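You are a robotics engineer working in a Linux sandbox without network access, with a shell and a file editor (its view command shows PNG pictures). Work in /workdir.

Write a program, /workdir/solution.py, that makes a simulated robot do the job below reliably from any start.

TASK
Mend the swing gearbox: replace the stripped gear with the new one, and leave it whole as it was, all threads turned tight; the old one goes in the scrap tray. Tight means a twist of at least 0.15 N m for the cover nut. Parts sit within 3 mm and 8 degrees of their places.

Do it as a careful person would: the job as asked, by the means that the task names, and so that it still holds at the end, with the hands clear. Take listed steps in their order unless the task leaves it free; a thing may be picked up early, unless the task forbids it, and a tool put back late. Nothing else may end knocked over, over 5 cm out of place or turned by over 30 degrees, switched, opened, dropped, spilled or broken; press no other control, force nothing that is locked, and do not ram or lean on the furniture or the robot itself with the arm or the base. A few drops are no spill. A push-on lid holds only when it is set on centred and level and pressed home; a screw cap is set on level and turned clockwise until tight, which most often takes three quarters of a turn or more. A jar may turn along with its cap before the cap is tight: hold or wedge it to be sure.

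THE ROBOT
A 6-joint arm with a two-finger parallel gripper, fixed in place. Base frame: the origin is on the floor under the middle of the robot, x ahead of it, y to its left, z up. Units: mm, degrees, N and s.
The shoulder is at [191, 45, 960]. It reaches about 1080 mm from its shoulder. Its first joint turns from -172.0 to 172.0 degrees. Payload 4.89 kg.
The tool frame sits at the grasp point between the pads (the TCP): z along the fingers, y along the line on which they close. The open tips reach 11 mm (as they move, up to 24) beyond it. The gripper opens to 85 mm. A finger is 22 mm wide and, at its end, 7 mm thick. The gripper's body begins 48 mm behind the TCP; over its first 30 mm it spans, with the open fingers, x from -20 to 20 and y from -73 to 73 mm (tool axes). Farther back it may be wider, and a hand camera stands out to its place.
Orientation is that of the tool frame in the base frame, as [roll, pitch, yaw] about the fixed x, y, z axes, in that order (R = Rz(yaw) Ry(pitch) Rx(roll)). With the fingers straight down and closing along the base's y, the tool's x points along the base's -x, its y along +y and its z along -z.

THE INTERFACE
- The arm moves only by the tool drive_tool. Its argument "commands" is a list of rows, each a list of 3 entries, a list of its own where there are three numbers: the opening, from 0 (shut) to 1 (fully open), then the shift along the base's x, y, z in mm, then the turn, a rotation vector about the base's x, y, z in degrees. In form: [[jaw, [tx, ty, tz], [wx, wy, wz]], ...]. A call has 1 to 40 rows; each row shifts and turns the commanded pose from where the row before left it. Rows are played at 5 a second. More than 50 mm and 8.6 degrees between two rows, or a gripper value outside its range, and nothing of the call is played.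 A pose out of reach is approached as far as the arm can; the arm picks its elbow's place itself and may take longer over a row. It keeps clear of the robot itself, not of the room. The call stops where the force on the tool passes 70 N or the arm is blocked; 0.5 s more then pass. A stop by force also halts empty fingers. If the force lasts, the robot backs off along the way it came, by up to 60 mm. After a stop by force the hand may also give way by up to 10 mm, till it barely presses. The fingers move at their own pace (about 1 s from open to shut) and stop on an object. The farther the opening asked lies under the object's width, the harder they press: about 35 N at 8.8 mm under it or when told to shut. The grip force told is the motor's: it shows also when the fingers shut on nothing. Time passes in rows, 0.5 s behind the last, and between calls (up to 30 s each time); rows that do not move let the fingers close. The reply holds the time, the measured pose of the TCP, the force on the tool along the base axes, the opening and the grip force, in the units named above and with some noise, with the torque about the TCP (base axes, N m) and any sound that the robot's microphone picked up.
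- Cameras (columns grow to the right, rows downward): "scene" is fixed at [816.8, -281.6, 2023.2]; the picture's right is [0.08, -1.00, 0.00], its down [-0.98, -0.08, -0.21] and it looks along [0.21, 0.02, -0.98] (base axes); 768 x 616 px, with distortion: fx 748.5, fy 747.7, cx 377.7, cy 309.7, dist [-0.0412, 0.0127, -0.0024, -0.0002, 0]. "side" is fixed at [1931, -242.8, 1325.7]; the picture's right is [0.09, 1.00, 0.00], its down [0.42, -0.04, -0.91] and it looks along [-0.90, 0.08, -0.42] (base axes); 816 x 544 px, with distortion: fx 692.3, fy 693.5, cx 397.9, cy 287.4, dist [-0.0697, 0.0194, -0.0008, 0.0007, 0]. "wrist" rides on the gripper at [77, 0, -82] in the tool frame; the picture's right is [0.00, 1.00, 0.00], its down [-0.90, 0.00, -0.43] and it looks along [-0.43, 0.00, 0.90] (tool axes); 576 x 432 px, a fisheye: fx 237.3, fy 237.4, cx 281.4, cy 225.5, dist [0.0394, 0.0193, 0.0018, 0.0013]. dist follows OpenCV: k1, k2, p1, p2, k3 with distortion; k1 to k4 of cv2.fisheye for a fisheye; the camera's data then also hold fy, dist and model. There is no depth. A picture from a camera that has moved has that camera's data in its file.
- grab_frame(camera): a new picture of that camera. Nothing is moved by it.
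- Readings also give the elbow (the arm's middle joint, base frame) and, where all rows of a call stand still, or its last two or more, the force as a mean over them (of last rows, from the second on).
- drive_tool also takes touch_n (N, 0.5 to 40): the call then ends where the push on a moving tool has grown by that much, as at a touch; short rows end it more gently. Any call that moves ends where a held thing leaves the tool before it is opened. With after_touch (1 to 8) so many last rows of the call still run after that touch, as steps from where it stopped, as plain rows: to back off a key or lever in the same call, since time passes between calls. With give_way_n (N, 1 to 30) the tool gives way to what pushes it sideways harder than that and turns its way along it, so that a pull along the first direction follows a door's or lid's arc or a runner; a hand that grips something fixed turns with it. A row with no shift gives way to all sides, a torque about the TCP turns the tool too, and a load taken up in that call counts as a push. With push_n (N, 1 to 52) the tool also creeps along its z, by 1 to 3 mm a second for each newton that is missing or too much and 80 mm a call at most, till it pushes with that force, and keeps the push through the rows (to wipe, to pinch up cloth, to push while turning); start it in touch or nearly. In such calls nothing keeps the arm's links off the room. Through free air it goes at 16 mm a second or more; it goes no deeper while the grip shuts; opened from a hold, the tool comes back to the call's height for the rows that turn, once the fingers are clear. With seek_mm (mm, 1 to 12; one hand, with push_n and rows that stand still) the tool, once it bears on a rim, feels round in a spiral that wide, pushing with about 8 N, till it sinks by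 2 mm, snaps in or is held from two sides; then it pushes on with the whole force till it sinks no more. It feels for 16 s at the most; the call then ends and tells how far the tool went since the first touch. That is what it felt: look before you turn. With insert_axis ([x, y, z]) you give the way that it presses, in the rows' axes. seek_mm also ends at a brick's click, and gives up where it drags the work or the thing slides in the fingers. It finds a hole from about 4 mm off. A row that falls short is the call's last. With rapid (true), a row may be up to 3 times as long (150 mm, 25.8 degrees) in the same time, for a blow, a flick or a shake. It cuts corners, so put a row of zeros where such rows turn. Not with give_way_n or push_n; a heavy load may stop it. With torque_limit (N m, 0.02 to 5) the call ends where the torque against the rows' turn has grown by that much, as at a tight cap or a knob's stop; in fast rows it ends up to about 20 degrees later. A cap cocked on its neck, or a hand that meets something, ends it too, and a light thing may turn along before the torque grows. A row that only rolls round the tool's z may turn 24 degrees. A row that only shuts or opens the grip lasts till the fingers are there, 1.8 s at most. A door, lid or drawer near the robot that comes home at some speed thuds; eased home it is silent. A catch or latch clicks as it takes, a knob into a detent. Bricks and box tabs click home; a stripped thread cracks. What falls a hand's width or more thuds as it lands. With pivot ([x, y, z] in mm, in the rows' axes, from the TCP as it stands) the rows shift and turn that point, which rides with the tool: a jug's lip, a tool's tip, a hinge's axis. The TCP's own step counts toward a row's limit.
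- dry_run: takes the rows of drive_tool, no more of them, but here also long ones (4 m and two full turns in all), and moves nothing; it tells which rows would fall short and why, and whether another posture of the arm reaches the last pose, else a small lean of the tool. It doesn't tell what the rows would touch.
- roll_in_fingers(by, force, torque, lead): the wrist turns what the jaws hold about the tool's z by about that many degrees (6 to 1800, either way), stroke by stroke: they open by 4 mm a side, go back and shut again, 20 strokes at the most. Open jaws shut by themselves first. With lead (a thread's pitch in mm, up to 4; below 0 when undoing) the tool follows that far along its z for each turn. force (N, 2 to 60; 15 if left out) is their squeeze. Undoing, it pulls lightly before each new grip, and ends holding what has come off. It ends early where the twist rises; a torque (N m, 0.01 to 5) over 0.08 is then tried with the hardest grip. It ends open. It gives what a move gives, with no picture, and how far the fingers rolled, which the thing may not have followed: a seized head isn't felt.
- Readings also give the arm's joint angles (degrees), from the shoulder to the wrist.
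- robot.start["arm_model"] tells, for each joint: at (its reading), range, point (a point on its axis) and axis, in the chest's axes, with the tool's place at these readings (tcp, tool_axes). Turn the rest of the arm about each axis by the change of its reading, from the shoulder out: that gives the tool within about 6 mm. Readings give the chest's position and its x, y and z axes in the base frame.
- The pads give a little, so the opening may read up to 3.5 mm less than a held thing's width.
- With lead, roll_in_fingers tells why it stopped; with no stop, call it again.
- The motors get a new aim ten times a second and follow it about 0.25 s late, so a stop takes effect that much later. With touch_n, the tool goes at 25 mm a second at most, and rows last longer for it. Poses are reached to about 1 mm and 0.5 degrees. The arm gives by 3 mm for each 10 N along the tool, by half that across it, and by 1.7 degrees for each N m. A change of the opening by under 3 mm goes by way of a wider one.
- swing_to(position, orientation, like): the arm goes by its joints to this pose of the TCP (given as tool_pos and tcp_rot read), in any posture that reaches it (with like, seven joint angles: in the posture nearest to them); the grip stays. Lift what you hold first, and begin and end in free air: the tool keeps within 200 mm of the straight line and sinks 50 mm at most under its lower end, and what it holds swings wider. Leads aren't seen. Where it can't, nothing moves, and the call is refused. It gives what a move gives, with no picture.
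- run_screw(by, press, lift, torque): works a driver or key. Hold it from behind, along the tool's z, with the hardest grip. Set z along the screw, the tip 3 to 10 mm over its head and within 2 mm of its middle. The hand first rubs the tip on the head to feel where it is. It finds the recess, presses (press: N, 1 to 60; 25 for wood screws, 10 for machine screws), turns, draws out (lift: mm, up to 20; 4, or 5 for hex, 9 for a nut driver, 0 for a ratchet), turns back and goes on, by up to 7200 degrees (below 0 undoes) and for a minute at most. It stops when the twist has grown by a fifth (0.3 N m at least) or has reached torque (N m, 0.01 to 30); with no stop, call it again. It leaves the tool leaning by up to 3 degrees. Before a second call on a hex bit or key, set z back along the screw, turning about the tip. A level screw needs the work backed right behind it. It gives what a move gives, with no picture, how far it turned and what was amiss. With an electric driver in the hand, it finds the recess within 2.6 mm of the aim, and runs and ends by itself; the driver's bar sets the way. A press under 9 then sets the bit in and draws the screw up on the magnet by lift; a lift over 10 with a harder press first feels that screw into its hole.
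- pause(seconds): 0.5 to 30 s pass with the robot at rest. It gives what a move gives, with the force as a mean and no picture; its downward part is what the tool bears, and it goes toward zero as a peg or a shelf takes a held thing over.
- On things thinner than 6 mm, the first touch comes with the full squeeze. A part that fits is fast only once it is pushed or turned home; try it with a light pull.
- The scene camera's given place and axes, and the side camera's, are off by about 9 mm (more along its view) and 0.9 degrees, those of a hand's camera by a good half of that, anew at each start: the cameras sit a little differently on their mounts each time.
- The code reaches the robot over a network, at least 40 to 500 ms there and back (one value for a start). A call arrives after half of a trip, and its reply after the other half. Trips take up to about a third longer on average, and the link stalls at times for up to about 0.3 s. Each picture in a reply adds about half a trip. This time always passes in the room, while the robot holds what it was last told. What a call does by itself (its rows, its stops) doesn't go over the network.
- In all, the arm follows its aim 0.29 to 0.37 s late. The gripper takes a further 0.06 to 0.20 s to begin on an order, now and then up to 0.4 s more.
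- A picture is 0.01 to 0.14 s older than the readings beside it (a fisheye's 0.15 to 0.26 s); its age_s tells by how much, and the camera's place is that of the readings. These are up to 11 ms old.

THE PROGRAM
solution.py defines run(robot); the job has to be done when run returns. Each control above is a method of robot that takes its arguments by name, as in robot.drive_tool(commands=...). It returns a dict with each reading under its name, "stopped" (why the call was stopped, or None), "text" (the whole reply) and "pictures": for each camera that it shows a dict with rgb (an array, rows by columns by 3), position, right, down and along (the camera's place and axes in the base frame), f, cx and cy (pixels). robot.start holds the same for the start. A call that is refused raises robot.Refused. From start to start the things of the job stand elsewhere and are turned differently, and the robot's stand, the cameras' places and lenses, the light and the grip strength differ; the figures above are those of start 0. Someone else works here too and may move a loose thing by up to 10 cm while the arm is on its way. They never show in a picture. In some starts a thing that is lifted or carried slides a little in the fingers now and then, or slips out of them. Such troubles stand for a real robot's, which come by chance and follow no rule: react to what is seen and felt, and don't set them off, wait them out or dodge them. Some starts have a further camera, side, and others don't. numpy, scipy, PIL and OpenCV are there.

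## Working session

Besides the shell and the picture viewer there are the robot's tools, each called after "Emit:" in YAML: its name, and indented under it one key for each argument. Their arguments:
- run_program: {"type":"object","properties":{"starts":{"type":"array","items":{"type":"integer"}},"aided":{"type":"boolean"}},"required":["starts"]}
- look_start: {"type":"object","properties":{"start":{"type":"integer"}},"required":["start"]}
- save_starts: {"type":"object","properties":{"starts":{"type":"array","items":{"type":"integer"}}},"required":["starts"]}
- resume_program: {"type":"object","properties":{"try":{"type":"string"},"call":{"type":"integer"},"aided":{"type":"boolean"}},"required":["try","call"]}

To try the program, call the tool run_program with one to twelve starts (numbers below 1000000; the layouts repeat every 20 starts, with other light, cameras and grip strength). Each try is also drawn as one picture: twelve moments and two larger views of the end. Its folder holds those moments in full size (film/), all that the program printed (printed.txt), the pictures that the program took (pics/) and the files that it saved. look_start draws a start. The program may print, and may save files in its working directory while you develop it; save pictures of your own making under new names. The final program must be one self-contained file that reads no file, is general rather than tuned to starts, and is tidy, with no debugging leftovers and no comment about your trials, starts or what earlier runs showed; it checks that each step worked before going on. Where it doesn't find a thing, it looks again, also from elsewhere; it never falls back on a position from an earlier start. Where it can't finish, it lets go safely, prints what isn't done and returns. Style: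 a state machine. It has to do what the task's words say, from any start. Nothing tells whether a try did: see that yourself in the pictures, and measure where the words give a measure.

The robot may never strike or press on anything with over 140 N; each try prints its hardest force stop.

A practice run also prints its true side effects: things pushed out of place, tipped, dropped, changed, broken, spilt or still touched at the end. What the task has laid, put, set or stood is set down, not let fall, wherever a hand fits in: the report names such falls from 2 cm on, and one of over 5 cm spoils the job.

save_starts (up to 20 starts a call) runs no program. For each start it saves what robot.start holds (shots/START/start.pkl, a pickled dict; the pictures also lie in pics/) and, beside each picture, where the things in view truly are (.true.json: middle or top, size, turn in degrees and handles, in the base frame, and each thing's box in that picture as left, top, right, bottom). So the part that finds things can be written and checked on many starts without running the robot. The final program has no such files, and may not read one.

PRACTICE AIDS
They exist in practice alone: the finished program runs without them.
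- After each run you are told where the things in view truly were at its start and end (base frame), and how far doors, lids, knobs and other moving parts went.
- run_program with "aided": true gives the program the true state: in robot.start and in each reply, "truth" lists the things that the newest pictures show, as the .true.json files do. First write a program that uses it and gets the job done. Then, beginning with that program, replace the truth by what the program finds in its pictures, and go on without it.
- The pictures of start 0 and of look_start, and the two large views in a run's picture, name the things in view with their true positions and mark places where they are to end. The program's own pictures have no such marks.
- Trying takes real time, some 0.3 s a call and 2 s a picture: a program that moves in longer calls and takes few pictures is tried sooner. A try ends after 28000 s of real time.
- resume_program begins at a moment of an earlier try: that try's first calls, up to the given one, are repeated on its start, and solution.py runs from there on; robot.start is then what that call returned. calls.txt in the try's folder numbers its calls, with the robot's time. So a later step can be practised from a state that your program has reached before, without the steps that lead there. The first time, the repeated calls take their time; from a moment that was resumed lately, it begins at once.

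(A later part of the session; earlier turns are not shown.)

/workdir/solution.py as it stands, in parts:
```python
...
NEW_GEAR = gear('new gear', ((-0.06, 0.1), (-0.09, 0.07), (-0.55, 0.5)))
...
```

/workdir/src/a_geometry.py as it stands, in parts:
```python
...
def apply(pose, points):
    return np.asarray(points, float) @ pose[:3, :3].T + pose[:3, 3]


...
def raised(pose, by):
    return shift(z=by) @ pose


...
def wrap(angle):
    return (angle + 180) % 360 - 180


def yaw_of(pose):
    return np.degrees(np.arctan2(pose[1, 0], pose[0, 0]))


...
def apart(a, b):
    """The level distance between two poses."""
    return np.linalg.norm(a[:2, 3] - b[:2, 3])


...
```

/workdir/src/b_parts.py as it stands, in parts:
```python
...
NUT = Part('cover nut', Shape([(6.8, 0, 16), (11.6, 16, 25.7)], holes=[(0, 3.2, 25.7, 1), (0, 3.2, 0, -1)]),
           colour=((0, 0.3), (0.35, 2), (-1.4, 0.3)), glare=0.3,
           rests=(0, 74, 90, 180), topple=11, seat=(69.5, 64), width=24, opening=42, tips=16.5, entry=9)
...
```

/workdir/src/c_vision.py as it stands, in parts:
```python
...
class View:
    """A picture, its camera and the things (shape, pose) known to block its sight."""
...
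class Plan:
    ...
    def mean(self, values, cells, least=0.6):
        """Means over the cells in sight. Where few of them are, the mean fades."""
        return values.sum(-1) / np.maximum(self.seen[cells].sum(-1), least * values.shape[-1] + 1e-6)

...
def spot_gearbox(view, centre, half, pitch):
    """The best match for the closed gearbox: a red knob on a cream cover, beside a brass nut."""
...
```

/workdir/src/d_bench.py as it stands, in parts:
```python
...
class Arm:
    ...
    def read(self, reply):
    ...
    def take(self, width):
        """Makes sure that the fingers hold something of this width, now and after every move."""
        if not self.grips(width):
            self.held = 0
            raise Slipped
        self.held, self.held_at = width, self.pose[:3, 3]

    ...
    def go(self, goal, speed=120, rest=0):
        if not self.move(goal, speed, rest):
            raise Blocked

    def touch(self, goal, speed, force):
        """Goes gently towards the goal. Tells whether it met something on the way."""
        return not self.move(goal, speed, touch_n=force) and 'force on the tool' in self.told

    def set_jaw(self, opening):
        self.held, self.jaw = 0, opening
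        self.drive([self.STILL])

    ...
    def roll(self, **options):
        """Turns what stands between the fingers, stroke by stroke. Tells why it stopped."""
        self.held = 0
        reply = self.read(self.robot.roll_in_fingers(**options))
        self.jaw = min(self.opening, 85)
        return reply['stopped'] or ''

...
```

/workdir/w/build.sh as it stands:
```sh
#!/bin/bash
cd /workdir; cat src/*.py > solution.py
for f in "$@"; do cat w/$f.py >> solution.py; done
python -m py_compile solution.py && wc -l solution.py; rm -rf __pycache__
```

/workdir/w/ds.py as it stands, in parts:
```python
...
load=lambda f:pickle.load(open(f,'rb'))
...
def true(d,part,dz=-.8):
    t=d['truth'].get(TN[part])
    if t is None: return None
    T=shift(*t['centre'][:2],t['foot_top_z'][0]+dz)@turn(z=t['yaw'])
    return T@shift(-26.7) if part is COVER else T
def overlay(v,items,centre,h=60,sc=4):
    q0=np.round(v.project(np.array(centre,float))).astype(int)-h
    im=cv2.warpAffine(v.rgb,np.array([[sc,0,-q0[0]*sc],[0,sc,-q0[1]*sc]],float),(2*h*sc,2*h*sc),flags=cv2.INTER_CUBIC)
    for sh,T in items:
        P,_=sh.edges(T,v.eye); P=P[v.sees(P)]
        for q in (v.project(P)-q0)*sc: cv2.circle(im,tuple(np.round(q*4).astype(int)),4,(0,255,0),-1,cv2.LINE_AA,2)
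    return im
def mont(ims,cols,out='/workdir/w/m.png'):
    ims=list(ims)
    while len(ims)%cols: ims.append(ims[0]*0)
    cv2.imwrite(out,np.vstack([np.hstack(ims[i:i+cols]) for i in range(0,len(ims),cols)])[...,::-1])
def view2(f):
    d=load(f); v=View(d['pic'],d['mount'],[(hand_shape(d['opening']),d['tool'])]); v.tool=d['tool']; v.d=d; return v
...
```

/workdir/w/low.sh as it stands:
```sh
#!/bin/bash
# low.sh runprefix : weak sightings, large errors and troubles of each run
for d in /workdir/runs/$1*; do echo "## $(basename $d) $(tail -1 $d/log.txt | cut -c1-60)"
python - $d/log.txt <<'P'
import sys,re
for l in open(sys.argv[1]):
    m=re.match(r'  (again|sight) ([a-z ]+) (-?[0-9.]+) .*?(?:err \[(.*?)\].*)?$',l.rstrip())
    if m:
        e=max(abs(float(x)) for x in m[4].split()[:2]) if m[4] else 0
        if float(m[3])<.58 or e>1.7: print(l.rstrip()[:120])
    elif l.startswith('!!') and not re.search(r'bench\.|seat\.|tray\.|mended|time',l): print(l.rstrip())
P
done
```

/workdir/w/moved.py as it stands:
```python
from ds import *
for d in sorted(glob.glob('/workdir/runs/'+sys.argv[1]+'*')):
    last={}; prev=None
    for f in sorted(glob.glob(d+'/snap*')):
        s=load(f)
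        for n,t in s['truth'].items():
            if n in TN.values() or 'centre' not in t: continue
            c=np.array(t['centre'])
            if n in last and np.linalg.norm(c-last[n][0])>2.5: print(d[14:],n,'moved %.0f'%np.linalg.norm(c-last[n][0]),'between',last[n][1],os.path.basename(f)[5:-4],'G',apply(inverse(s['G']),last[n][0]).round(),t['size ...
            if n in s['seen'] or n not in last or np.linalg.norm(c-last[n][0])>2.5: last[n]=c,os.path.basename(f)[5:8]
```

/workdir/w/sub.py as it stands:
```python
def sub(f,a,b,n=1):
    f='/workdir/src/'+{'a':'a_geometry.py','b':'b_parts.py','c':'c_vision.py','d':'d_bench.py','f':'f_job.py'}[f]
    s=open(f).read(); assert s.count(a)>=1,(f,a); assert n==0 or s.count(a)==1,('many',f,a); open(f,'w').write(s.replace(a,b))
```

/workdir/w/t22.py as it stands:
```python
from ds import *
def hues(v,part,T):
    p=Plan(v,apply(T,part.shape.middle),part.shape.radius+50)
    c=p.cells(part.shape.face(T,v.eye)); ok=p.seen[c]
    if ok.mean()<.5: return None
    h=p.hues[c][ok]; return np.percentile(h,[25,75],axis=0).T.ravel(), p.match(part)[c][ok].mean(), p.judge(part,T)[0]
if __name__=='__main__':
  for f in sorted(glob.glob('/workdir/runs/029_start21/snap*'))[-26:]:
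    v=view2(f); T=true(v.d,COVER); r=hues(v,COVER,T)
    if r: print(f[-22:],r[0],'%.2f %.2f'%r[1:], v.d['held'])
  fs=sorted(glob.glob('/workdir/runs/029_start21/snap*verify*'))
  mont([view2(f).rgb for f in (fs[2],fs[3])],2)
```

```bash
cd /workdir/w; cat > t23.py <<'E'
from ds import *
rows=[]
for st in range(200,300):
    s=load(f'/workdir/shots/{st}/start.pkl'); rgb=s['pictures']['wrist']['rgb'].astype(np.float32)
    y,x=np.mgrid[:432,:576]; m=np.hypot(x-281,y-225)<250; g=rgb.mean(2); mean=rgb[m].mean(0)
    hp=g-cv2.GaussianBlur(g,(0,0),1); mid=cv2.GaussianBlur(g,(0,0),1)-cv2.GaussianBlur(g,(0,0),3)
    t=json.load(open(f'/workdir/shots/{st}/pics/000_scene.true.json')); t=t['things'] if isinstance(t,dict) else t
    k=[x for x in t if x['name']=='swing knob']
    sc,P=spot_gearbox(View(s['pictures']['scene']),np.array([350,0,760.]),1000,2)
    err=(np.linalg.norm(P[:2,3]-k[0]['centre'][:2]),abs(wrap(yaw_of(P)-k[0]['yaw']))) if k and P is not None else (999,999)
    rows.append((st,mean.mean(),np.log(mean[0]/mean[2]),np.log(mean[1]**2/mean[0]/mean[2]),np.percentile(abs(hp[m]),99.5)/np.percentile(abs(mid[m]),99.5),np.median(abs(hp[m])),sc,*err))
R=np.array(rows); pickle.dump(R,open('cams.pkl','wb'))
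for i,n in enumerate('mean warm green sharp noise score err yawerr'.split(),1):
    o=np.argsort(R[:,i]); print(n,[(int(R[k,0]),round(R[k,i].item(),2)) for k in o[:4]],[(int(R[k,0]),round(R[k,i].item(),2)) for k in o[-7:]])
E
python t23.py; ./build.sh harness
```

```text
mean [(204, 98.91), (202, 99.37), (270, 99.57), (232, 102.97)] [(227, 142.12), (214, 145.1), (290, 147.99), (226, 148.07), (201, 150.89), (246, 152.45), (261, 155.76)]
warm [(286, -0.18), (250, -0.07), (266, -0.07), (284, -0.05)] [(247, 0.17), (253, 0.19), (200, 0.2), (208, 0.22), (283, 0.22), (232, 0.24), (224, 0.32)]
green [(224, -0.04), (279, -0.04), (250, -0.02), (201, -0.02)] [(245, 0.07), (269, 0.07), (208, 0.07), (248, 0.07), (253, 0.07), (229, 0.08), (286, 0.13)]
sharp [(295, 0.37), (222, 0.41), (255, 0.41), (226, 0.42)] [(236, 0.98), (256, 0.99), (214, 0.99), (244, 1.0), (229, 1.02), (234, 1.07), (242, 1.08)]
noise [(222, 0.71), (211, 0.71), (295, 0.73), (252, 0.73)] [(242, 1.27), (236, 1.34), (214, 1.35), (276, 1.37), (257, 1.4), (256, 1.44), (229, 1.45)]
score [(289, 0.53), (218, 0.54), (271, 0.54), (273, 0.55)] [(232, 0.97), (239, 0.98), (228, 1.0), (252, 1.0), (203, 1.01), (283, 1.03), (223, 1.04)]
err [(259, 2.24), (233, 3.0), (210, 3.16), (280, 3.16)] [(244, 29.15), (236, 29.55), (253, 29.55), (224, 30.41), (238, 30.81), (263, 31.58), (215, 42.44)]
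yawerr [(203, 0.0), (223, 0.0), (263, 0.0), (243, 0.0)] [(273, 5.0), (264, 5.0), (269, 5.0), (294, 5.0), (293, 5.0), (284, 5.0), (299, 5.0)]
1601 solution.py
```

```bash
cd /workdir/w; python - <<'E'
from sub import sub
sub('f',"apart(pose, guess) < 40","apart(pose, guess) < 60")
E
./build.sh harness
```

```text
1601 solution.py
```

Emit:
run_program:
  starts: [113,261,246,201,226,290,204,286,224,295]
  aided: true

```text
start 113: the program ran to its end; ended at 865 s after 292 calls; force stops 0; side effects: none; picture: runs/050_start113/film.png
truly, at the start (base frame, mm): new gear middle [958.0, -203.0, 774.0], turned 47.0 degrees; clutch spindle middle [879.0, -160.0, 829.0], turned 45.0 degrees; gearbox cover middle [898.0, -141.0, 828.0], turned 45.0 degrees; cover nut middle [928.0, -111.0, 837.0], turned 45.0 degrees; swing knob middle [879.0, -160.0, 855.0], turned 45.0 degrees; scrap top [1023.0, -52.0, 764.0], turned 48.0 degrees; cream fan top cover middle [474.0, 146.0, 817.0], turned -65.0 degrees; cream fan stator middle [474.0, 146.0, 837.0], turned -65.0 degrees; cream fan bottom cover middle [474.0, 146.0, 778.0], turned -65.0 degrees; steel bush middle [577.0, 328.0, 770.0], turned -135.0 degrees; woven basket middle [691.0, 122.0, 809.0], turned -135.0 degrees; winding wire spool middle [704.0, 370.0, 787.0], turned -135.0 degrees
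truly, at the end (base frame, mm): new gear middle [899.0, -141.0, 818.0], turned 46.0 degrees; clutch spindle middle [879.0, -160.0, 829.0], turned 45.0 degrees; gearbox cover middle [898.0, -141.0, 828.0], turned 45.0 degrees; cover nut middle [928.0, -111.0, 837.0], turned -41.0 degrees; swing knob middle [879.0, -160.0, 855.0], turned 45.0 degrees; stripped gear middle [1023.0, -53.0, 778.0], turned -134.0 degrees; scrap top [1023.0, -52.0, 764.0], turned 48.0 degrees; wire brush middle [880.0, 11.0, 780.0], turned -138.0 degrees; scrap tray middle [1023.0, -52.0, 771.0], turned 48.0 degrees; insulating tape middle [672.0, -64.0, 769.0], turned -135.0 degrees; paint brush middle [863.0, 85.0, 768.0], turned -127.0 degrees; woven basket middle [691.0, 122.0, 809.0], turned -135.0 degrees
truly, parts that move: tare key slides from 0 (shut) to 2 (open) mm: -0 at the start, -0 to -0 on the way, -0 at the end; top drawer slides from 0 (shut) to 340 (open) mm: 12 at the start, 12 to 12 on the way, 12 at the end
The cover nut slipped.
The gearbox is mended.
time 865.1 cpu 33 pics 78 calls 292

start 261: the program ran to its end; ended at 740 s after 239 calls; force stops 0; side effects: none; picture: runs/050_start261/film.png
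truly, at the start (base frame, mm): new gear middle [831.0, -193.0, 774.0], turned 103.0 degrees; gearbox cover middle [757.0, -141.0, 828.0], turned 45.0 degrees; cover nut middle [787.0, -111.0, 837.0], turned 45.0 degrees; swing knob middle [738.0, -160.0, 855.0], turned 45.0 degrees; scrap top [882.0, -51.0, 764.0], turned 48.0 degrees; insulating tape middle [530.0, -64.0, 769.0], turned -135.0 degrees
truly, at the end (base frame, mm): new gear middle [758.0, -140.0, 818.0], turned 104.0 degrees; gearbox cover middle [757.0, -141.0, 828.0], turned 45.0 degrees; cover nut middle [787.0, -111.0, 837.0], turned 10.0 degrees; swing knob middle [738.0, -160.0, 855.0], turned 45.0 degrees; stripped gear middle [882.0, -51.0, 778.0], turned 45.0 degrees; scrap top [882.0, -51.0, 764.0], turned 48.0 degrees; wire brush middle [739.0, 11.0, 780.0], turned -138.0 degrees; scrap tray middle [882.0, -51.0, 771.0], turned 48.0 degrees; insulating tape middle [530.0, -64.0, 769.0], turned -135.0 degrees; paint brush middle [721.0, 85.0, 768.0], turned -127.0 degrees; woven basket middle [549.0, 122.0, 809.0], turned -135.0 degrees
truly, parts that move: tare key slides from 0 (shut) to 2 (open) mm: -0 at the start, -0 to -0 on the way, -0 at the end; turn counter turns from 0 (shut) to 360 (open) degrees: 0 at the start, 0 to 0 on the way, 0 at the end
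The gearbox is mended.
time 739.4 cpu 25 pics 63 calls 239

start 246: the program ran to its end; ended at 754 s after 245 calls; force stops 0; side effects: none; picture: runs/050_start246/film.png
truly, at the start (base frame, mm): new gear middle [824.0, -220.0, 774.0], turned 21.0 degrees; gearbox cover middle [792.0, -106.0, 828.0], turned 45.0 degrees; cover nut middle [822.0, -76.0, 837.0], turned 45.0 degrees; swing knob middle [773.0, -125.0, 855.0], turned 45.0 degrees; scrap top [917.0, -16.0, 764.0], turned 48.0 degrees; woven basket middle [585.0, 158.0, 809.0], turned -135.0 degrees; insulating tape middle [566.0, -28.0, 769.0], turned -135.0 degrees; cream fan top cover middle [368.0, 181.0, 817.0], turned -65.0 degrees; cream fan stator middle [368.0, 181.0, 837.0], turned -65.0 degrees; wire brush middle [774.0, 46.0, 780.0], turned -138.0 degrees; cream fan bottom cover middle [368.0, 181.0, 778.0], turned -65.0 degrees; paint brush middle [757.0, 120.0, 768.0], turned -127.0 degrees; steel mesh middle [693.0, 297.0, 762.0], turned -135.0 degrees
truly, at the end (base frame, mm): new gear middle [793.0, -105.0, 818.0], turned -25.0 degrees; gearbox cover middle [792.0, -106.0, 828.0], turned 45.0 degrees; cover nut middle [822.0, -75.0, 837.0], turned 31.0 degrees; swing knob middle [774.0, -124.0, 855.0], turned 45.0 degrees; stripped gear middle [918.0, -15.0, 778.0], turned 45.0 degrees; scrap top [917.0, -16.0, 764.0], turned 48.0 degrees; wire brush middle [774.0, 46.0, 780.0], turned -138.0 degrees; scrap tray middle [917.0, -16.0, 771.0], turned 48.0 degrees; insulating tape middle [566.0, -28.0, 769.0], turned -135.0 degrees; paint brush middle [757.0, 120.0, 768.0], turned -127.0 degrees; woven basket middle [585.0, 158.0, 809.0], turned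 -135.0 degrees
truly, parts that move: tare key slides from 0 (shut) to 2 (open) mm: -0 at the start, -0 to -0 on the way, -0 at the end; top drawer slides from 0 (shut) to 340 (open) mm: 12 at the start, 12 to 12 on the way, 12 at the end
The gearbox is mended.
time 754.2 cpu 25 pics 64 calls 245

start 201: the program ran to its end; ended at 703 s after 239 calls; force stops 0; side effects: none; picture: runs/050_start201/film.png
truly, at the start (base frame, mm): new gear middle [831.0, -193.0, 774.0], turned 103.0 degrees; clutch spindle middle [738.0, -160.0, 829.0], turned 45.0 degrees; gearbox cover middle [757.0, -141.0, 828.0], turned 45.0 degrees; cover nut middle [787.0, -111.0, 837.0], turned 45.0 degrees; swing knob middle [738.0, -160.0, 855.0], turned 45.0 degrees; scrap top [882.0, -51.0, 764.0], turned 48.0 degrees
truly, at the end (base frame, mm): new gear middle [757.0, -140.0, 818.0], turned 104.0 degrees; clutch spindle middle [738.0, -160.0, 829.0], turned 45.0 degrees; gearbox cover middle [757.0, -141.0, 828.0], turned 45.0 degrees; cover nut middle [787.0, -111.0, 837.0], turned 23.0 degrees; swing knob middle [738.0, -160.0, 855.0], turned 45.0 degrees; stripped gear middle [882.0, -50.0, 778.0], turned 45.0 degrees; scrap top [882.0, -51.0, 764.0], turned 48.0 degrees; wire brush middle [739.0, 11.0, 780.0], turned -138.0 degrees; scrap tray middle [882.0, -51.0, 771.0], turned 48.0 degrees; insulating tape middle [530.0, -64.0, 769.0], turned -135.0 degrees; paint brush middle [721.0, 85.0, 768.0], turned -127.0 degrees; woven basket middle [549.0, 122.0, 809.0], turned -135.0 degrees
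truly, parts that move: tare key slides from 0 (shut) to 2 (open) mm: -0 at the start, -0 to -0 on the way, -0 at the end
The gearbox is mended.
time 702.6 cpu 24 pics 63 calls 239

start 226: the program ran to its end; ended at 778 s after 250 calls; force stops 0; side effects: none; picture: runs/050_start226/film.png
truly, at the start (base frame, mm): new gear middle [824.0, -220.0, 774.0], turned 21.0 degrees; gearbox cover middle [792.0, -106.0, 828.0], turned 45.0 degrees; cover nut middle [822.0, -76.0, 837.0], turned 45.0 degrees; swing knob middle [773.0, -125.0, 855.0], turned 45.0 degrees; scrap top [917.0, -16.0, 764.0], turned 48.0 degrees; insulating tape middle [566.0, -28.0, 769.0], turned -135.0 degrees; woven basket middle [585.0, 158.0, 809.0], turned -135.0 degrees; wire brush middle [774.0, 46.0, 780.0], turned -138.0 degrees; cream fan top cover middle [368.0, 181.0, 817.0], turned -65.0 degrees; cream fan stator middle [368.0, 181.0, 837.0], turned -65.0 degrees; paint brush middle [757.0, 120.0, 768.0], turned -127.0 degrees; cream fan bottom cover middle [368.0, 181.0, 778.0], turned -65.0 degrees
truly, at the end (base frame, mm): new gear middle [793.0, -105.0, 818.0], turned -24.0 degrees; gearbox cover middle [792.0, -106.0, 828.0], turned 45.0 degrees; cover nut middle [822.0, -75.0, 837.0], turned 24.0 degrees; swing knob middle [773.0, -125.0, 855.0], turned 45.0 degrees; stripped gear middle [919.0, -17.0, 778.0], turned 45.0 degrees; scrap top [917.0, -16.0, 764.0], turned 48.0 degrees; wire brush middle [774.0, 46.0, 780.0], turned -138.0 degrees; scrap tray middle [917.0, -16.0, 771.0], turned 48.0 degrees; insulating tape middle [566.0, -28.0, 769.0], turned -135.0 degrees; paint brush middle [757.0, 120.0, 768.0], turned -127.0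 degrees; woven basket middle [585.0, 158.0, 809.0], turned -135.0 degrees
truly, parts that move: tare key slides from 0 (shut) to 2 (open) mm: -0 at the start, -0 to -0 on the way, -0 at the end
The gearbox is mended.
time 777.5 cpu 26 pics 64 calls 250

start 290: the program ran to its end; ended at 974 s after 307 calls; force stops 0; side effects: none; picture: runs/050_start290/film.png
truly, at the start (base frame, mm): new gear middle [784.0, -296.0, 774.0], turned -168.0 degrees; gearbox cover middle [792.0, -106.0, 828.0], turned 45.0 degrees; cover nut middle [822.0, -76.0, 837.0], turned 45.0 degrees; swing knob middle [773.0, -125.0, 855.0], turned 45.0 degrees; scrap top [884.0, -165.0, 764.0], turned 140.0 degrees; cream fan top cover middle [368.0, 181.0, 817.0], turned -65.0 degrees; steel bush middle [471.0, 364.0, 770.0], turned -135.0 degrees; cream fan stator middle [368.0, 181.0, 837.0], turned -65.0 degrees; woven basket middle [585.0, 158.0, 809.0], turned -135.0 degrees; winding wire spool middle [597.0, 406.0, 787.0], turned -135.0 degrees; cream fan bottom cover middle [368.0, 181.0, 778.0], turned -65.0 degrees; bunch of burnt copper wire middle [746.0, 469.0, 879.0], turned 135.0 degrees; bunch of burnt copper wire middle [773.0, 442.0, 879.0], turned -135.0 degrees; steel pin middle [574.0, 472.0, 762.0], turned 15.0 degrees; winder crank middle [770.0, 469.0, 867.0], turned to 0.0 degrees (shut 0.0, open 360.0); steel pin middle [610.0, 472.0, 762.0], turned -5.0 degrees
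truly, at the end (base frame, mm): new gear middle [793.0, -105.0, 818.0], turned 121.0 degrees; gearbox cover middle [792.0, -105.0, 828.0], turned 45.0 degrees; cover nut middle [822.0, -75.0, 837.0], turned 26.0 degrees; swing knob middle [773.0, -125.0, 855.0], turned 46.0 degrees; stripped gear middle [885.0, -164.0, 778.0], turned 45.0 degrees; scrap top [884.0, -165.0, 764.0], turned 140.0 degrees; scrap tray middle [884.0, -165.0, 771.0], turned 140.0 degrees; wire brush middle [774.0, 46.0, 780.0], turned -138.0 degrees; insulating tape middle [566.0, -28.0, 769.0], turned -135.0 degrees; paint brush middle [757.0, 120.0, 768.0], turned -127.0 degrees; woven basket middle [585.0, 158.0, 809.0], turned -135.0 degrees
truly, parts that move: winder crank turns from 0 (shut) to 360 (open) degrees: 0 at the start, 0 to 0 on the way, 0 at the end; tare key slides from 0 (shut) to 2 (open) mm: -0 at the start, -0 to -0 on the way, -0 at the end; top drawer slides from 0 (shut) to 340 (open) mm: 12 at the start, 12 to 12 on the way, 12 at the end
The new gear is not seen where it was.
The gearbox is mended.
time 974.3 cpu 95 pics 89 calls 307

start 204: the program ran to its end; ended at 742 s after 253 calls; force stops 0; side effects: none; picture: runs/050_start204/film.png
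truly, at the start (base frame, mm): new gear middle [764.0, -330.0, 774.0], turned 2.0 degrees; gearbox cover middle [792.0, -176.0, 828.0], turned 45.0 degrees; cover nut middle [822.0, -146.0, 837.0], turned 45.0 degrees; swing knob middle [773.0, -195.0, 855.0], turned 45.0 degrees; scrap top [897.0, -90.0, 764.0], turned -71.0 degrees
truly, at the end (base frame, mm): gearbox cover middle [792.0, -176.0, 828.0], turned 45.0 degrees; cover nut middle [822.0, -146.0, 837.0], turned 17.0 degrees; swing knob middle [774.0, -195.0, 855.0], turned 45.0 degrees; stripped gear middle [897.0, -92.0, 778.0], turned 44.0 degrees; scrap top [897.0, -90.0, 764.0], turned -71.0 degrees; wire brush middle [774.0, -25.0, 780.0], turned -138.0 degrees; scrap tray middle [897.0, -90.0, 771.0], turned -71.0 degrees; insulating tape middle [566.0, -99.0, 769.0], turned -135.0 degrees; paint brush middle [757.0, 50.0, 768.0], turned -127.0 degrees; woven basket middle [585.0, 87.0, 809.0], turned -135.0 degrees
truly, parts that move: tare key slides from 0 (shut) to 2 (open) mm: -0 at the start, -0 to -0 on the way, -0 at the end; top drawer slides from 0 (shut) to 340 (open) mm: 12 at the start, 12 to 12 on the way, 12 at the end
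The new gear is not seen where it was.
The gearbox is mended.
time 741.5 cpu 34 pics 68 calls 253

start 286: the program ran to its end; ended at 2148 s after 263 calls; force stops 0; side effects: none; picture: runs/050_start286/film.png
truly, at the start (base frame, mm): new gear middle [824.0, -220.0, 774.0], turned 21.0 degrees; clutch spindle middle [773.0, -125.0, 829.0], turned 45.0 degrees; gearbox cover middle [792.0, -106.0, 828.0], turned 45.0 degrees; cover nut middle [822.0, -76.0, 837.0], turned 45.0 degrees; swing knob middle [773.0, -125.0, 855.0], turned 45.0 degrees; scrap top [917.0, -16.0, 764.0], turned 48.0 degrees; woven basket middle [585.0, 158.0, 809.0], turned -135.0 degrees; insulating tape middle [566.0, -28.0, 769.0], turned -135.0 degrees; wire brush middle [774.0, 46.0, 780.0], turned -138.0 degrees; cream fan top cover middle [368.0, 181.0, 817.0], turned -65.0 degrees; cream fan stator middle [368.0, 181.0, 837.0], turned -65.0 degrees; paint brush middle [757.0, 120.0, 768.0], turned -127.0 degrees; cream fan bottom cover middle [368.0, 181.0, 778.0], turned -65.0 degrees
truly, at the end (base frame, mm): new gear middle [824.0, -220.0, 774.0], turned 21.0 degrees; clutch spindle middle [773.0, -125.0, 829.0], turned 45.0 degrees; gearbox cover middle [792.0, -106.0, 828.0], turned 45.0 degrees; cover nut middle [822.0, -76.0, 843.0], turned -45.0 degrees; swing knob middle [779.0, -266.0, 771.0], turned 90.0 degrees; scrap top [917.0, -16.0, 764.0], turned 48.0 degrees; wire brush middle [774.0, 46.0, 780.0], turned -138.0 degrees; scrap tray middle [917.0, -16.0, 771.0], turned 48.0 degrees; paint brush middle [757.0, 120.0, 768.0], turned -127.0 degrees; insulating tape middle [566.0, -28.0, 769.0], turned -135.0 degrees; woven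 basket middle [585.0, 158.0, 809.0], turned -135.0 degrees; gearbox leaflet middle [1139.0, 174.0, 892.0], turned 41.0 degrees; tare key middle [982.0, 280.0, 781.0], slid to -0.0 (shut 0.0, open 2.0); fan canopy middle [836.0, 320.0, 785.0], turned -135.0 degrees; steel mesh middle [693.0, 297.0, 762.0], turned -135.0 degrees
truly, parts that move: tare key slides from 0 (shut) to 2 (open) mm: -0 at the start, -0 to -0 on the way, -0 at the end
The cover nut slipped.
Stopping: too many tries.
time 2148.0 cpu 24 pics 42 calls 263

start 224: the program ran to its end; ended at 876 s after 248 calls; force stops 0; side effects: none; picture: runs/050_start224/film.png
truly, at the start (base frame, mm): new gear middle [764.0, -330.0, 774.0], turned 2.0 degrees; gearbox cover middle [792.0, -176.0, 828.0], turned 45.0 degrees; cover nut middle [822.0, -146.0, 837.0], turned 45.0 degrees; swing knob middle [773.0, -196.0, 855.0], turned 45.0 degrees; scrap top [897.0, -91.0, 764.0], turned -71.0 degrees; insulating tape middle [566.0, -99.0, 769.0], turned -135.0 degrees
truly, at the end (base frame, mm): new gear middle [793.0, -176.0, 818.0], turned -65.0 degrees; gearbox cover middle [792.0, -176.0, 828.0], turned 45.0 degrees; cover nut middle [822.0, -146.0, 837.0], turned 24.0 degrees; swing knob middle [773.0, -196.0, 855.0], turned 45.0 degrees; stripped gear middle [898.0, -91.0, 778.0], turned 45.0 degrees; scrap top [897.0, -91.0, 764.0], turned -71.0 degrees; wire brush middle [774.0, -25.0, 780.0], turned -138.0 degrees; scrap tray middle [897.0, -91.0, 771.0], turned -71.0 degrees; insulating tape middle [566.0, -99.0, 769.0], turned -135.0 degrees; paint brush middle [757.0, 50.0, 768.0], turned -127.0 degrees; woven basket middle [585.0, 87.0, 809.0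], turned -135.0 degrees
truly, parts that move: tare key slides from 0 (shut) to 2 (open) mm: -0 at the start, -0 to -0 on the way, -0 at the end
The gearbox is mended.
time 875.9 cpu 25 pics 64 calls 248

start 295: the program ran to its end; ended at 792 s after 263 calls; force stops 0; side effects: none; picture: runs/050_start295/film.png
truly, at the start (base frame, mm): new gear middle [894.0, -224.0, 774.0], turned 123.0 degrees; gearbox cover middle [863.0, -106.0, 828.0], turned 45.0 degrees; cover nut middle [893.0, -75.0, 837.0], turned 45.0 degrees; swing knob middle [844.0, -125.0, 855.0], turned 45.0 degrees; scrap top [988.0, -16.0, 764.0], turned 48.0 degrees
truly, at the end (base frame, mm): new gear middle [864.0, -105.0, 818.0], turned 78.0 degrees; gearbox cover middle [863.0, -106.0, 828.0], turned 45.0 degrees; cover nut middle [893.0, -75.0, 837.0], turned -19.0 degrees; swing knob middle [844.0, -125.0, 855.0], turned 45.0 degrees; stripped gear middle [987.0, -16.0, 778.0], turned 45.0 degrees; scrap top [988.0, -16.0, 764.0], turned 48.0 degrees; wire brush middle [845.0, 46.0, 780.0], turned -138.0 degrees; scrap tray middle [988.0, -16.0, 771.0], turned 48.0 degrees; insulating tape middle [636.0, -28.0, 769.0], turned -135.0 degrees; paint brush middle [827.0, 120.0, 768.0], turned -127.0 degrees; woven basket middle [655.0, 158.0, 809.0], turned -135.0 degrees
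truly, parts that move: tare key slides from 0 (shut) to 2 (open) mm: -0 at the start, -0 to -0 on the way, -0 at the end; top drawer slides from 0 (shut) to 340 (open) mm: 12 at the start, 12 to 12 on the way, 12 at the end
The gearbox is mended.
time 792.4 cpu 27 pics 68 calls 263
```

```bash
cd /workdir/w; ./build.sh; grep "roll_\|!!\|again cover nut\|sight cover nut" ../runs/050_start286/log.txt | sed -E "s/\{[^}]*\}//; s/ +/ /g" | cut -c1-260 | head -14; echo; sed -n '/== unscrew/,/slipped/p' ../runs/050_start286/log.txt | tail -8 | cut -c1-200; echo; grep "again new gear" ../runs/050_start204/log.txt | tail -1; python moved.py 050
```

```text
1535 solution.py
!! The knob is on the bench.
 again cover nut 0.93 [69.5 0. 64. ] tilt 0.0 err [ 0.6 0.1 -0.7] truetilt 0
 43 roll_ 0 t 146.9 p [ 69.7 -0.7 106.5] h -90/1 F [-0.5, 0.2, 0.7] op 36.1 j7 -150.0 ['fingers rolled: -810.0', 'strokes: 6']
 again cover nut 0.94 [69.5 0. 64. ] tilt 0.0 err [ 0.6 0.1 -2.7] truetilt 0
 52 roll_ 0 t 228.4 p [ 69.4 -0. 105.9] h -90/0 F [-0.6, 0.3, 0.7] op 35.9 j7 -150.3 ['fingers rolled: -810.0', 'strokes: 6']
 again cover nut 0.95 [69.5 0. 68.4] tilt 0.0 err [ 0.6 0.1 -0.3] truetilt 0
 61 roll_ 0 t 292.4 p [ 69.9 0.5 115.1] h -91/0 F [0.1, 0.8, 0.0] op 23.5 j7 -149.8 ['fingers rolled: -630.0', 'strokes: 5', 'stopped: it has come off its thread and is still held']
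!! The cover nut slipped.
 sight cover nut 1.05 [69.5 0. 69.7] tilt 0.0 err [ 0.6 0.1 -1. ] truetilt 0
 sight cover nut 0.94 [69.5 0. 69.9] tilt 0.0 err [ 0.6 0.1 -0.8] truetilt 0
 again cover nut 0.95 [69.5 0. 69.7] tilt 0.0 err [ 0.6 0.1 -1. ] truetilt 0
 78 roll_ 0 t 395.0 p [ 69.3 0.2 111. ] h -91/1 F [-0.8, -0.4, -0.3] op 35.6 j7 -150.1 ['fingers rolled: -810.0', 'strokes: 6']
 again cover nut 0.91 [69.5 0. 69.6] tilt 0.0 err [ 0.6 0.1 -1.1] truetilt 0
 87 roll_ 0 t 482.4 p [ 69.5 -1.1 111.9] h -91/0 F [0.4, 0.0, -0.6] op 36.1 j7 -149.7 ['fingers rolled: -810.0', 'strokes: 6']

!! Not done: the clutch spindle on the bench.
!! Not done: the stripped gear in the scrap tray.
!! Not done: the new gear at its seat.
!! Not done: the clutch spindle at its seat.
!! Not done: the cover at its seat.
!! Not done: the cover nut at its seat.
!! Not done: the knob at its seat.
!! time 2148.0 cpu 24 pics 42 calls 263

  again new gear 0.91 [27.6  0.  44. ] tilt 0.0 err [ 0.2  0.8 -0.4] truetilt 0
```

```bash
cd /workdir/w; python - <<'E'
from sub import sub
sub('f','''        """Turns the nut back for one round of strokes, after which the hand takes it afresh."""
        if 'come off' not in self.arm.roll(by=-1800, force=60, lead=-1):
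            return self.release
        self.arm.set_jaw(0)
        self.arm.take(NUT.width)
''','''        """Tries the nut with a light pull. If the thread holds it, it is turned back for one round
        of strokes, after which the hand takes it afresh."""
        arm = self.arm
        if not arm.touch(raised(arm.pose, 5), 4, 3):
            return self.lift
        if 'come off' not in arm.roll(by=-1800, force=60, lead=-1):
            return self.release
        arm.set_jaw(0)
        arm.take(NUT.width)
''')
E
cat > probe.py <<'E'

def _dev(job,R):
    """Lets the nut fall onto its stud on purpose, once on the way off and once on the way on."""
    todo={'lift','insert'}
    def patch(name,down):
        real=getattr(job,name)
        def g():
            if job.part is not NUT or name not in todo: return real()
            todo.discard(name)
            if down: job.arm.go(raised(job.target,10),30,rest=2)
            R.say('!! DROP nut',name); job.arm.set_jaw(42); job.arm.go(raised(job.arm.pose,45),rest=2); raise Slipped
        setattr(job,name,g)
    patch('lift',False); patch('insert',True)
E
./build.sh harness probe; ./low.sh 050 | grep -v "Not done" | cut -c1-105 | awk '/^##/{n=0} n++<7'
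```

```text
1618 solution.py
## 050_start113 !! time 865.1 cpu 33 pics 78 calls 292
!! The cover nut slipped.
  again clutch spindle 0.55 [-0. -0. 44.] tilt 0.0 err [-0.  -0.6 -0.7] truetilt 0
## 050_start201 !! time 702.6 cpu 24 pics 63 calls 239
## 050_start204 !! time 741.5 cpu 34 pics 68 calls 253
  again new gear 0.15 [-92.4 -85.6   0. ] tilt 0.0 err [-53.7  -1.1  -0.4] truetilt 0
!! The new gear is not seen where it was.
## 050_start224 !! time 875.9 cpu 25 pics 64 calls 248
  sight scrap tray 0.26 [147.9  -8.3   0. ] tilt 0.0 err [-13.    4.9  -1.4] truetilt 0
## 050_start226 !! time 777.5 cpu 26 pics 64 calls 250
  again clutch spindle 0.51 [ 0.  0. 44.] tilt 0.0 err [-0.2  0.6 -0.6] truetilt 0
## 050_start246 !! time 754.2 cpu 25 pics 64 calls 245
## 050_start261 !! time 739.4 cpu 25 pics 63 calls 239
  sight new gear 0.55 [ 42.1 -88.9   0. ] tilt 0.0 err [ 0.  -0.2 -0.9] truetilt 0
  again cover 0.48 [ -99.2 -113.2    0. ] tilt 0.0 err [ 0.1 -0.7 -0.8] truetilt 0
## 050_start286 !! time 2148.0 cpu 24 pics 42 calls 263
!! The cover nut slipped.
!! Stopping: too many tries.
## 050_start290 !! time 974.3 cpu 95 pics 89 calls 307
  again new gear 0.20 [-112.1 -129.5    0. ] tilt 0.0 err [ 1.2 -0.3 -0.6] truetilt 0
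!! The new gear is not seen where it was.
  sight new gear 0.50 [-32.5 -50.5  20.9] tilt 122.0 err [82.7 66.9 -1.4] truetilt 0
  sight new gear 0.44 [-37.1 -52.2  20.9] tilt 122.0 err [75.5 65.1 -1.4] truetilt 0
  sight new gear 0.22 [-111.4 -164.1   20.9] tilt 122.0 err [-19.9 -69.6  -1.4] truetilt 0
  sight new gear 0.51 [54.1  3.5 64.9] tilt 122.0 err [132.9  86.2  42.6] truetilt 0
## 050_start295 !! time 792.4 cpu 27 pics 68 calls 263
```

Emit:
run_program:
  starts: [286,35]
  aided: true

```text
start 286: the program ran to its end; ended at 838 s after 295 calls; force stops 0; side effects: none; picture: runs/051_start286/film.png
truly, at the start (base frame, mm): new gear middle [824.0, -220.0, 774.0], turned 21.0 degrees; clutch spindle middle [773.0, -125.0, 829.0], turned 45.0 degrees; gearbox cover middle [792.0, -106.0, 828.0], turned 45.0 degrees; cover nut middle [822.0, -76.0, 837.0], turned 45.0 degrees; swing knob middle [773.0, -125.0, 855.0], turned 45.0 degrees; scrap top [917.0, -16.0, 764.0], turned 48.0 degrees; woven basket middle [585.0, 158.0, 809.0], turned -135.0 degrees; insulating tape middle [566.0, -28.0, 769.0], turned -135.0 degrees; wire brush middle [774.0, 46.0, 780.0], turned -138.0 degrees; cream fan top cover middle [368.0, 181.0, 817.0], turned -65.0 degrees; cream fan stator middle [368.0, 181.0, 837.0], turned -65.0 degrees; paint brush middle [757.0, 120.0, 768.0], turned -127.0 degrees; cream fan bottom cover middle [368.0, 181.0, 778.0], turned -65.0 degrees
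truly, at the end (base frame, mm): new gear middle [793.0, -105.0, 818.0], turned -23.0 degrees; clutch spindle middle [774.0, -125.0, 829.0], turned 45.0 degrees; gearbox cover middle [792.0, -106.0, 828.0], turned 45.0 degrees; cover nut middle [822.0, -76.0, 837.0], turned -72.0 degrees; swing knob middle [774.0, -125.0, 855.0], turned 45.0 degrees; stripped gear middle [918.0, -15.0, 778.0], turned 45.0 degrees; scrap top [917.0, -16.0, 764.0], turned 48.0 degrees; wire brush middle [774.0, 46.0, 780.0], turned -138.0 degrees; scrap tray middle [917.0, -16.0, 771.0], turned 48.0 degrees; insulating tape middle [566.0, -28.0, 769.0], turned -135.0 degrees; paint brush middle [757.0, 120.0, 768.0], turned -127.0 degrees; woven basket middle [585.0, 158.0, 809.0], turned -135.0 degrees
truly, parts that move: tare key slides from 0 (shut) to 2 (open) mm: -0 at the start, -0 to -0 on the way, -0 at the end
The cover nut slipped.
The cover nut slipped.
The gearbox is mended.
time 838.1 cpu 35 pics 76 calls 295

start 35: the program ran to its end; ended at 2242 s after 1011 calls; force stops 0; side effects: gb knob on the floor; picture: runs/051_start35/film.png
truly, at the start (base frame, mm): new gear middle [894.0, -224.0, 774.0], turned 123.0 degrees; gearbox cover middle [863.0, -106.0, 828.0], turned 45.0 degrees; cover nut middle [893.0, -75.0, 837.0], turned 45.0 degrees; swing knob middle [844.0, -125.0, 855.0], turned 45.0 degrees; scrap top [988.0, -16.0, 764.0], turned 48.0 degrees; insulating tape middle [636.0, -28.0, 769.0], turned -135.0 degrees; woven basket middle [655.0, 158.0, 809.0], turned -135.0 degrees; cream fan top cover middle [438.0, 181.0, 817.0], turned -65.0 degrees; cream fan stator middle [438.0, 181.0, 837.0], turned -65.0 degrees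; cream fan bottom cover middle [438.0, 181.0, 778.0], turned -65.0 degrees; wire brush middle [845.0, 46.0, 780.0], turned -138.0 degrees
truly, at the end (base frame, mm): new gear middle [864.0, -105.0, 818.0], turned 74.0 degrees; clutch spindle middle [844.0, -125.0, 829.0], turned 45.0 degrees; gearbox cover middle [863.0, -105.0, 828.0], turned 45.0 degrees; cover nut middle [893.0, -75.0, 837.0], turned -81.0 degrees; swing knob middle [771.0, -151.0, 11.0], turned 10.0 degrees; stripped gear middle [987.0, -16.0, 778.0], turned 51.0 degrees; scrap top [988.0, -16.0, 764.0], turned 48.0 degrees; paint brush middle [826.0, 121.0, 768.0], turned -125.0 degrees; wire brush middle [845.0, 46.0, 780.0], turned -138.0 degrees; fan canopy middle [906.0, 320.0, 785.0], turned -135.0 degrees; scrap tray middle [988.0, -16.0, 771.0], turned 48.0 degrees; steel mesh middle [764.0, 297.0, 762.0], turned -135.0 degrees; woven basket middle [655.0, 158.0, 809.0], turned -135.0 degrees; tare key middle [1052.0, 280.0, 781.0], slid to -0.0 (shut 0.0, open 2.0); turn counter middle [860.0, 424.0, 827.0], turned to 0.0 degrees (shut 0.0, open 360.0); wire scale middle [1012.0, 367.0, 777.0], turned -155.0 degrees
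truly, parts that move: tare key slides from 0 (shut) to 2 (open) mm: -0 at the start, -0 to -0 on the way, -0 at the end; top drawer slides from 0 (shut) to 340 (open) mm: 12 at the start, 12 to 12 on the way, 12 at the end; turn counter turns from 0 (shut) to 360 (open) degrees: 0 at the start, 0 to 0 on the way, 0 at the end
The cover nut slipped.
The cover nut slipped.
The knob slipped.
The knob is not seen where it was.
The hand did not get through.
The knob is not seen where it was.
The hand did not get through.
The knob is not seen where it was.
The hand did not get through.
The knob is not seen where it was.
The hand did not get through.
The knob is not seen where it was.
The hand did not get through.
The knob is not seen where it was.
The hand did not get through.
Stopping: too many tries.
time 2242.3 cpu 209 pics 333 calls 1011
```

```bash
cd /workdir/w; ./build.sh; grep -h -A1 "== unscrew" ../runs/051_*/log.txt | grep drive | sed -E "s/ +/ /g" | cut -c1-125; grep -B9 "knob slipped" ../runs/051_start35/log.txt | grep -v SNAP | cut -c1-120; grep "new gear" ../runs/050_start290/log.txt | grep "sight\|again" | awk '{printf "%s:%s@%s,%s ",substr($1,1,1),$4,$5,$6}'; python - <<'E'
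from t22 import *
L=open('/workdir/runs/050_start290/log.txt').read().split('\n'); ims=[]
ns=[int(L[i-1].split()[-1]) for i,l in enumerate(L) if 'again new gear' in l and 'SNAP' in L[i-1]]
for n in [ns[0],ns[0]+1,ns[0]+2,ns[1]]:
    f=glob.glob(f'/workdir/runs/050_start290/snap_{n:03d}*')[0]; v=view2(f); T=true(v.d,NEW_GEAR); r=hues(v,NEW_GEAR,T)
    print(n,r[0],'%.2f %.2f'%r[1:]); ims.append(overlay(v,[],apply(T,NEW_GEAR.shape.middle),60,2))
mont(ims,4)
E
```

```text
1539 solution.py
 43 drive 7 {'touch_n': 3} t 79.5 p [ 69.8 -0.2 103.7] h -180/0 F [0.0, 0.1, 0.9] op 23.7 j7 -60.7 ['stopped in row 5: the fo
 53 drive 7 {'touch_n': 3} t 162.1 p [ 69.2 -0. 103.9] h -180/0 F [0.1, -0.1, 0.9] op 23.7 j7 -60.9 ['stopped in row 4: the f
 63 drive 7 {'touch_n': 3} t 244.8 p [ 69.5 -0.1 107.9] h 180/0 F [-0.1, 0.6, 0.4] op 23.4 j7 -60.2 ['stopped in row 5: the f
 82 drive 7 {'touch_n': 3} t 327.7 p [ 68.8 0.2 114.3] h -180/0 F [-0.1, 0.6, -0.3] op 23.5 j7 -60.8 
 240 drive 7 {'touch_n': 3} t 575.8 p [ 69.6 -0. 109.6] h -180/0 F [-0.2, -1.4, 0.0] op 23.4 j7 -60.6 ['stopped in row 4: the
 43 drive 7 {'touch_n': 3} t 85.2 p [ 70.4 -0.1 104.2] h -180/0 F [-0.7, -0.4, -0.1] op 23.4 j7 -59.5 ['stopped in row 6: the
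 53 drive 7 {'touch_n': 3} t 171.2 p [ 69.3 -0.1 103.6] h -180/0 F [0.4, -0.3, -0.7] op 23.6 j7 -59.3 ['stopped in row 5: the
 63 drive 7 {'touch_n': 3} t 257.4 p [ 69.2 -0.3 108.6] h 180/0 F [-0.3, -0.1, 0.1] op 23.7 j7 -59.0 ['stopped in row 5: the 
 82 drive 7 {'touch_n': 3} t 344.0 p [ 70.3 0.1 114.5] h 180/0 F [-0.5, -0.1, -0.7] op 23.4 j7 -58.8 
 255 drive 7 {'touch_n': 3} t 646.2 p [ 69.5 -0.1 109.6] h 180/0 F [0.2, -0.1, 0.6] op 23.9 j7 -58.9 ['stopped in row 4: the 
    287 drive 1  t 875.1 p [-104.4 -104.6   29.3] h -135/0 F [0.8, 0.2, -0.1] op 19.4 j7 -118.8 
== lift knob try 1 cpu 37
    288 drive 5 {'touch_n': 30} t 877.0 p [-104.2 -104.3   38.9] h -135/0 F [-1.2, 0.6, 0.0] op 19.4 j7 -118.8 
    289 drive 4  t 878.7 p [-104.  -104.3   44.3] h -135/0 F [-0.6, 0.0, -0.9] op 19.4 j7 -118.8 
  hold [-0.3  0.   0.9] [-103.6 -104.    15. ] tilt 0.3 err [-0.4  0.1 -0.9] truetilt 0
== carry knob try 1 cpu 37
    291 drive 3  t 880.6 p [-104.  -104.2   80.2] h -135/0 F [-0.3, -0.6, 0.3] op 19.4 j7 -118.8 
    292 drive 12  t 883.6 p [ -3.3  -3.  136.3] h -179/0 F [-0.6, 0.3, -0.1] op 0.0 j7 -65.0 ['heard: thud', 'stopped in
!! The knob slipped.
s:0.61@[-112.6,-128.8 a:0.20@[-112.1,-129.5 s:0.50@[-32.5,-50.5 s:0.44@[-37.1,-52.2 s:0.65@[-112.5,-129.1 s:0.22@[-111.4,-164.1 s:0.51@[54.1,3.5 s:0.39@[27.6,0. s:0.44@[-29.8,-69.2 s:0.21@[-44.6,-60.2 s:0.67@[167.1,-30.5 s:0.33@[165.2,-36.8 s:0.58@[-90.1,-82.1 s:0.68@[-90.4,-82.3 a:0.62@[-90.1,-82.5 a:0.90@[27.6,0. 38 [-0.  0. -0.  0.  0.  0.] 1.00 0.19
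39 [ 0.01  0.01 -0.04 -0.04  0.04  0.04] 1.00 0.25
40 [-0.    0.   -0.04 -0.04  0.01  0.01] 1.00 0.27
63 [-0.    0.   -0.    0.05 -0.15  0.  ] 0.97 0.54
```

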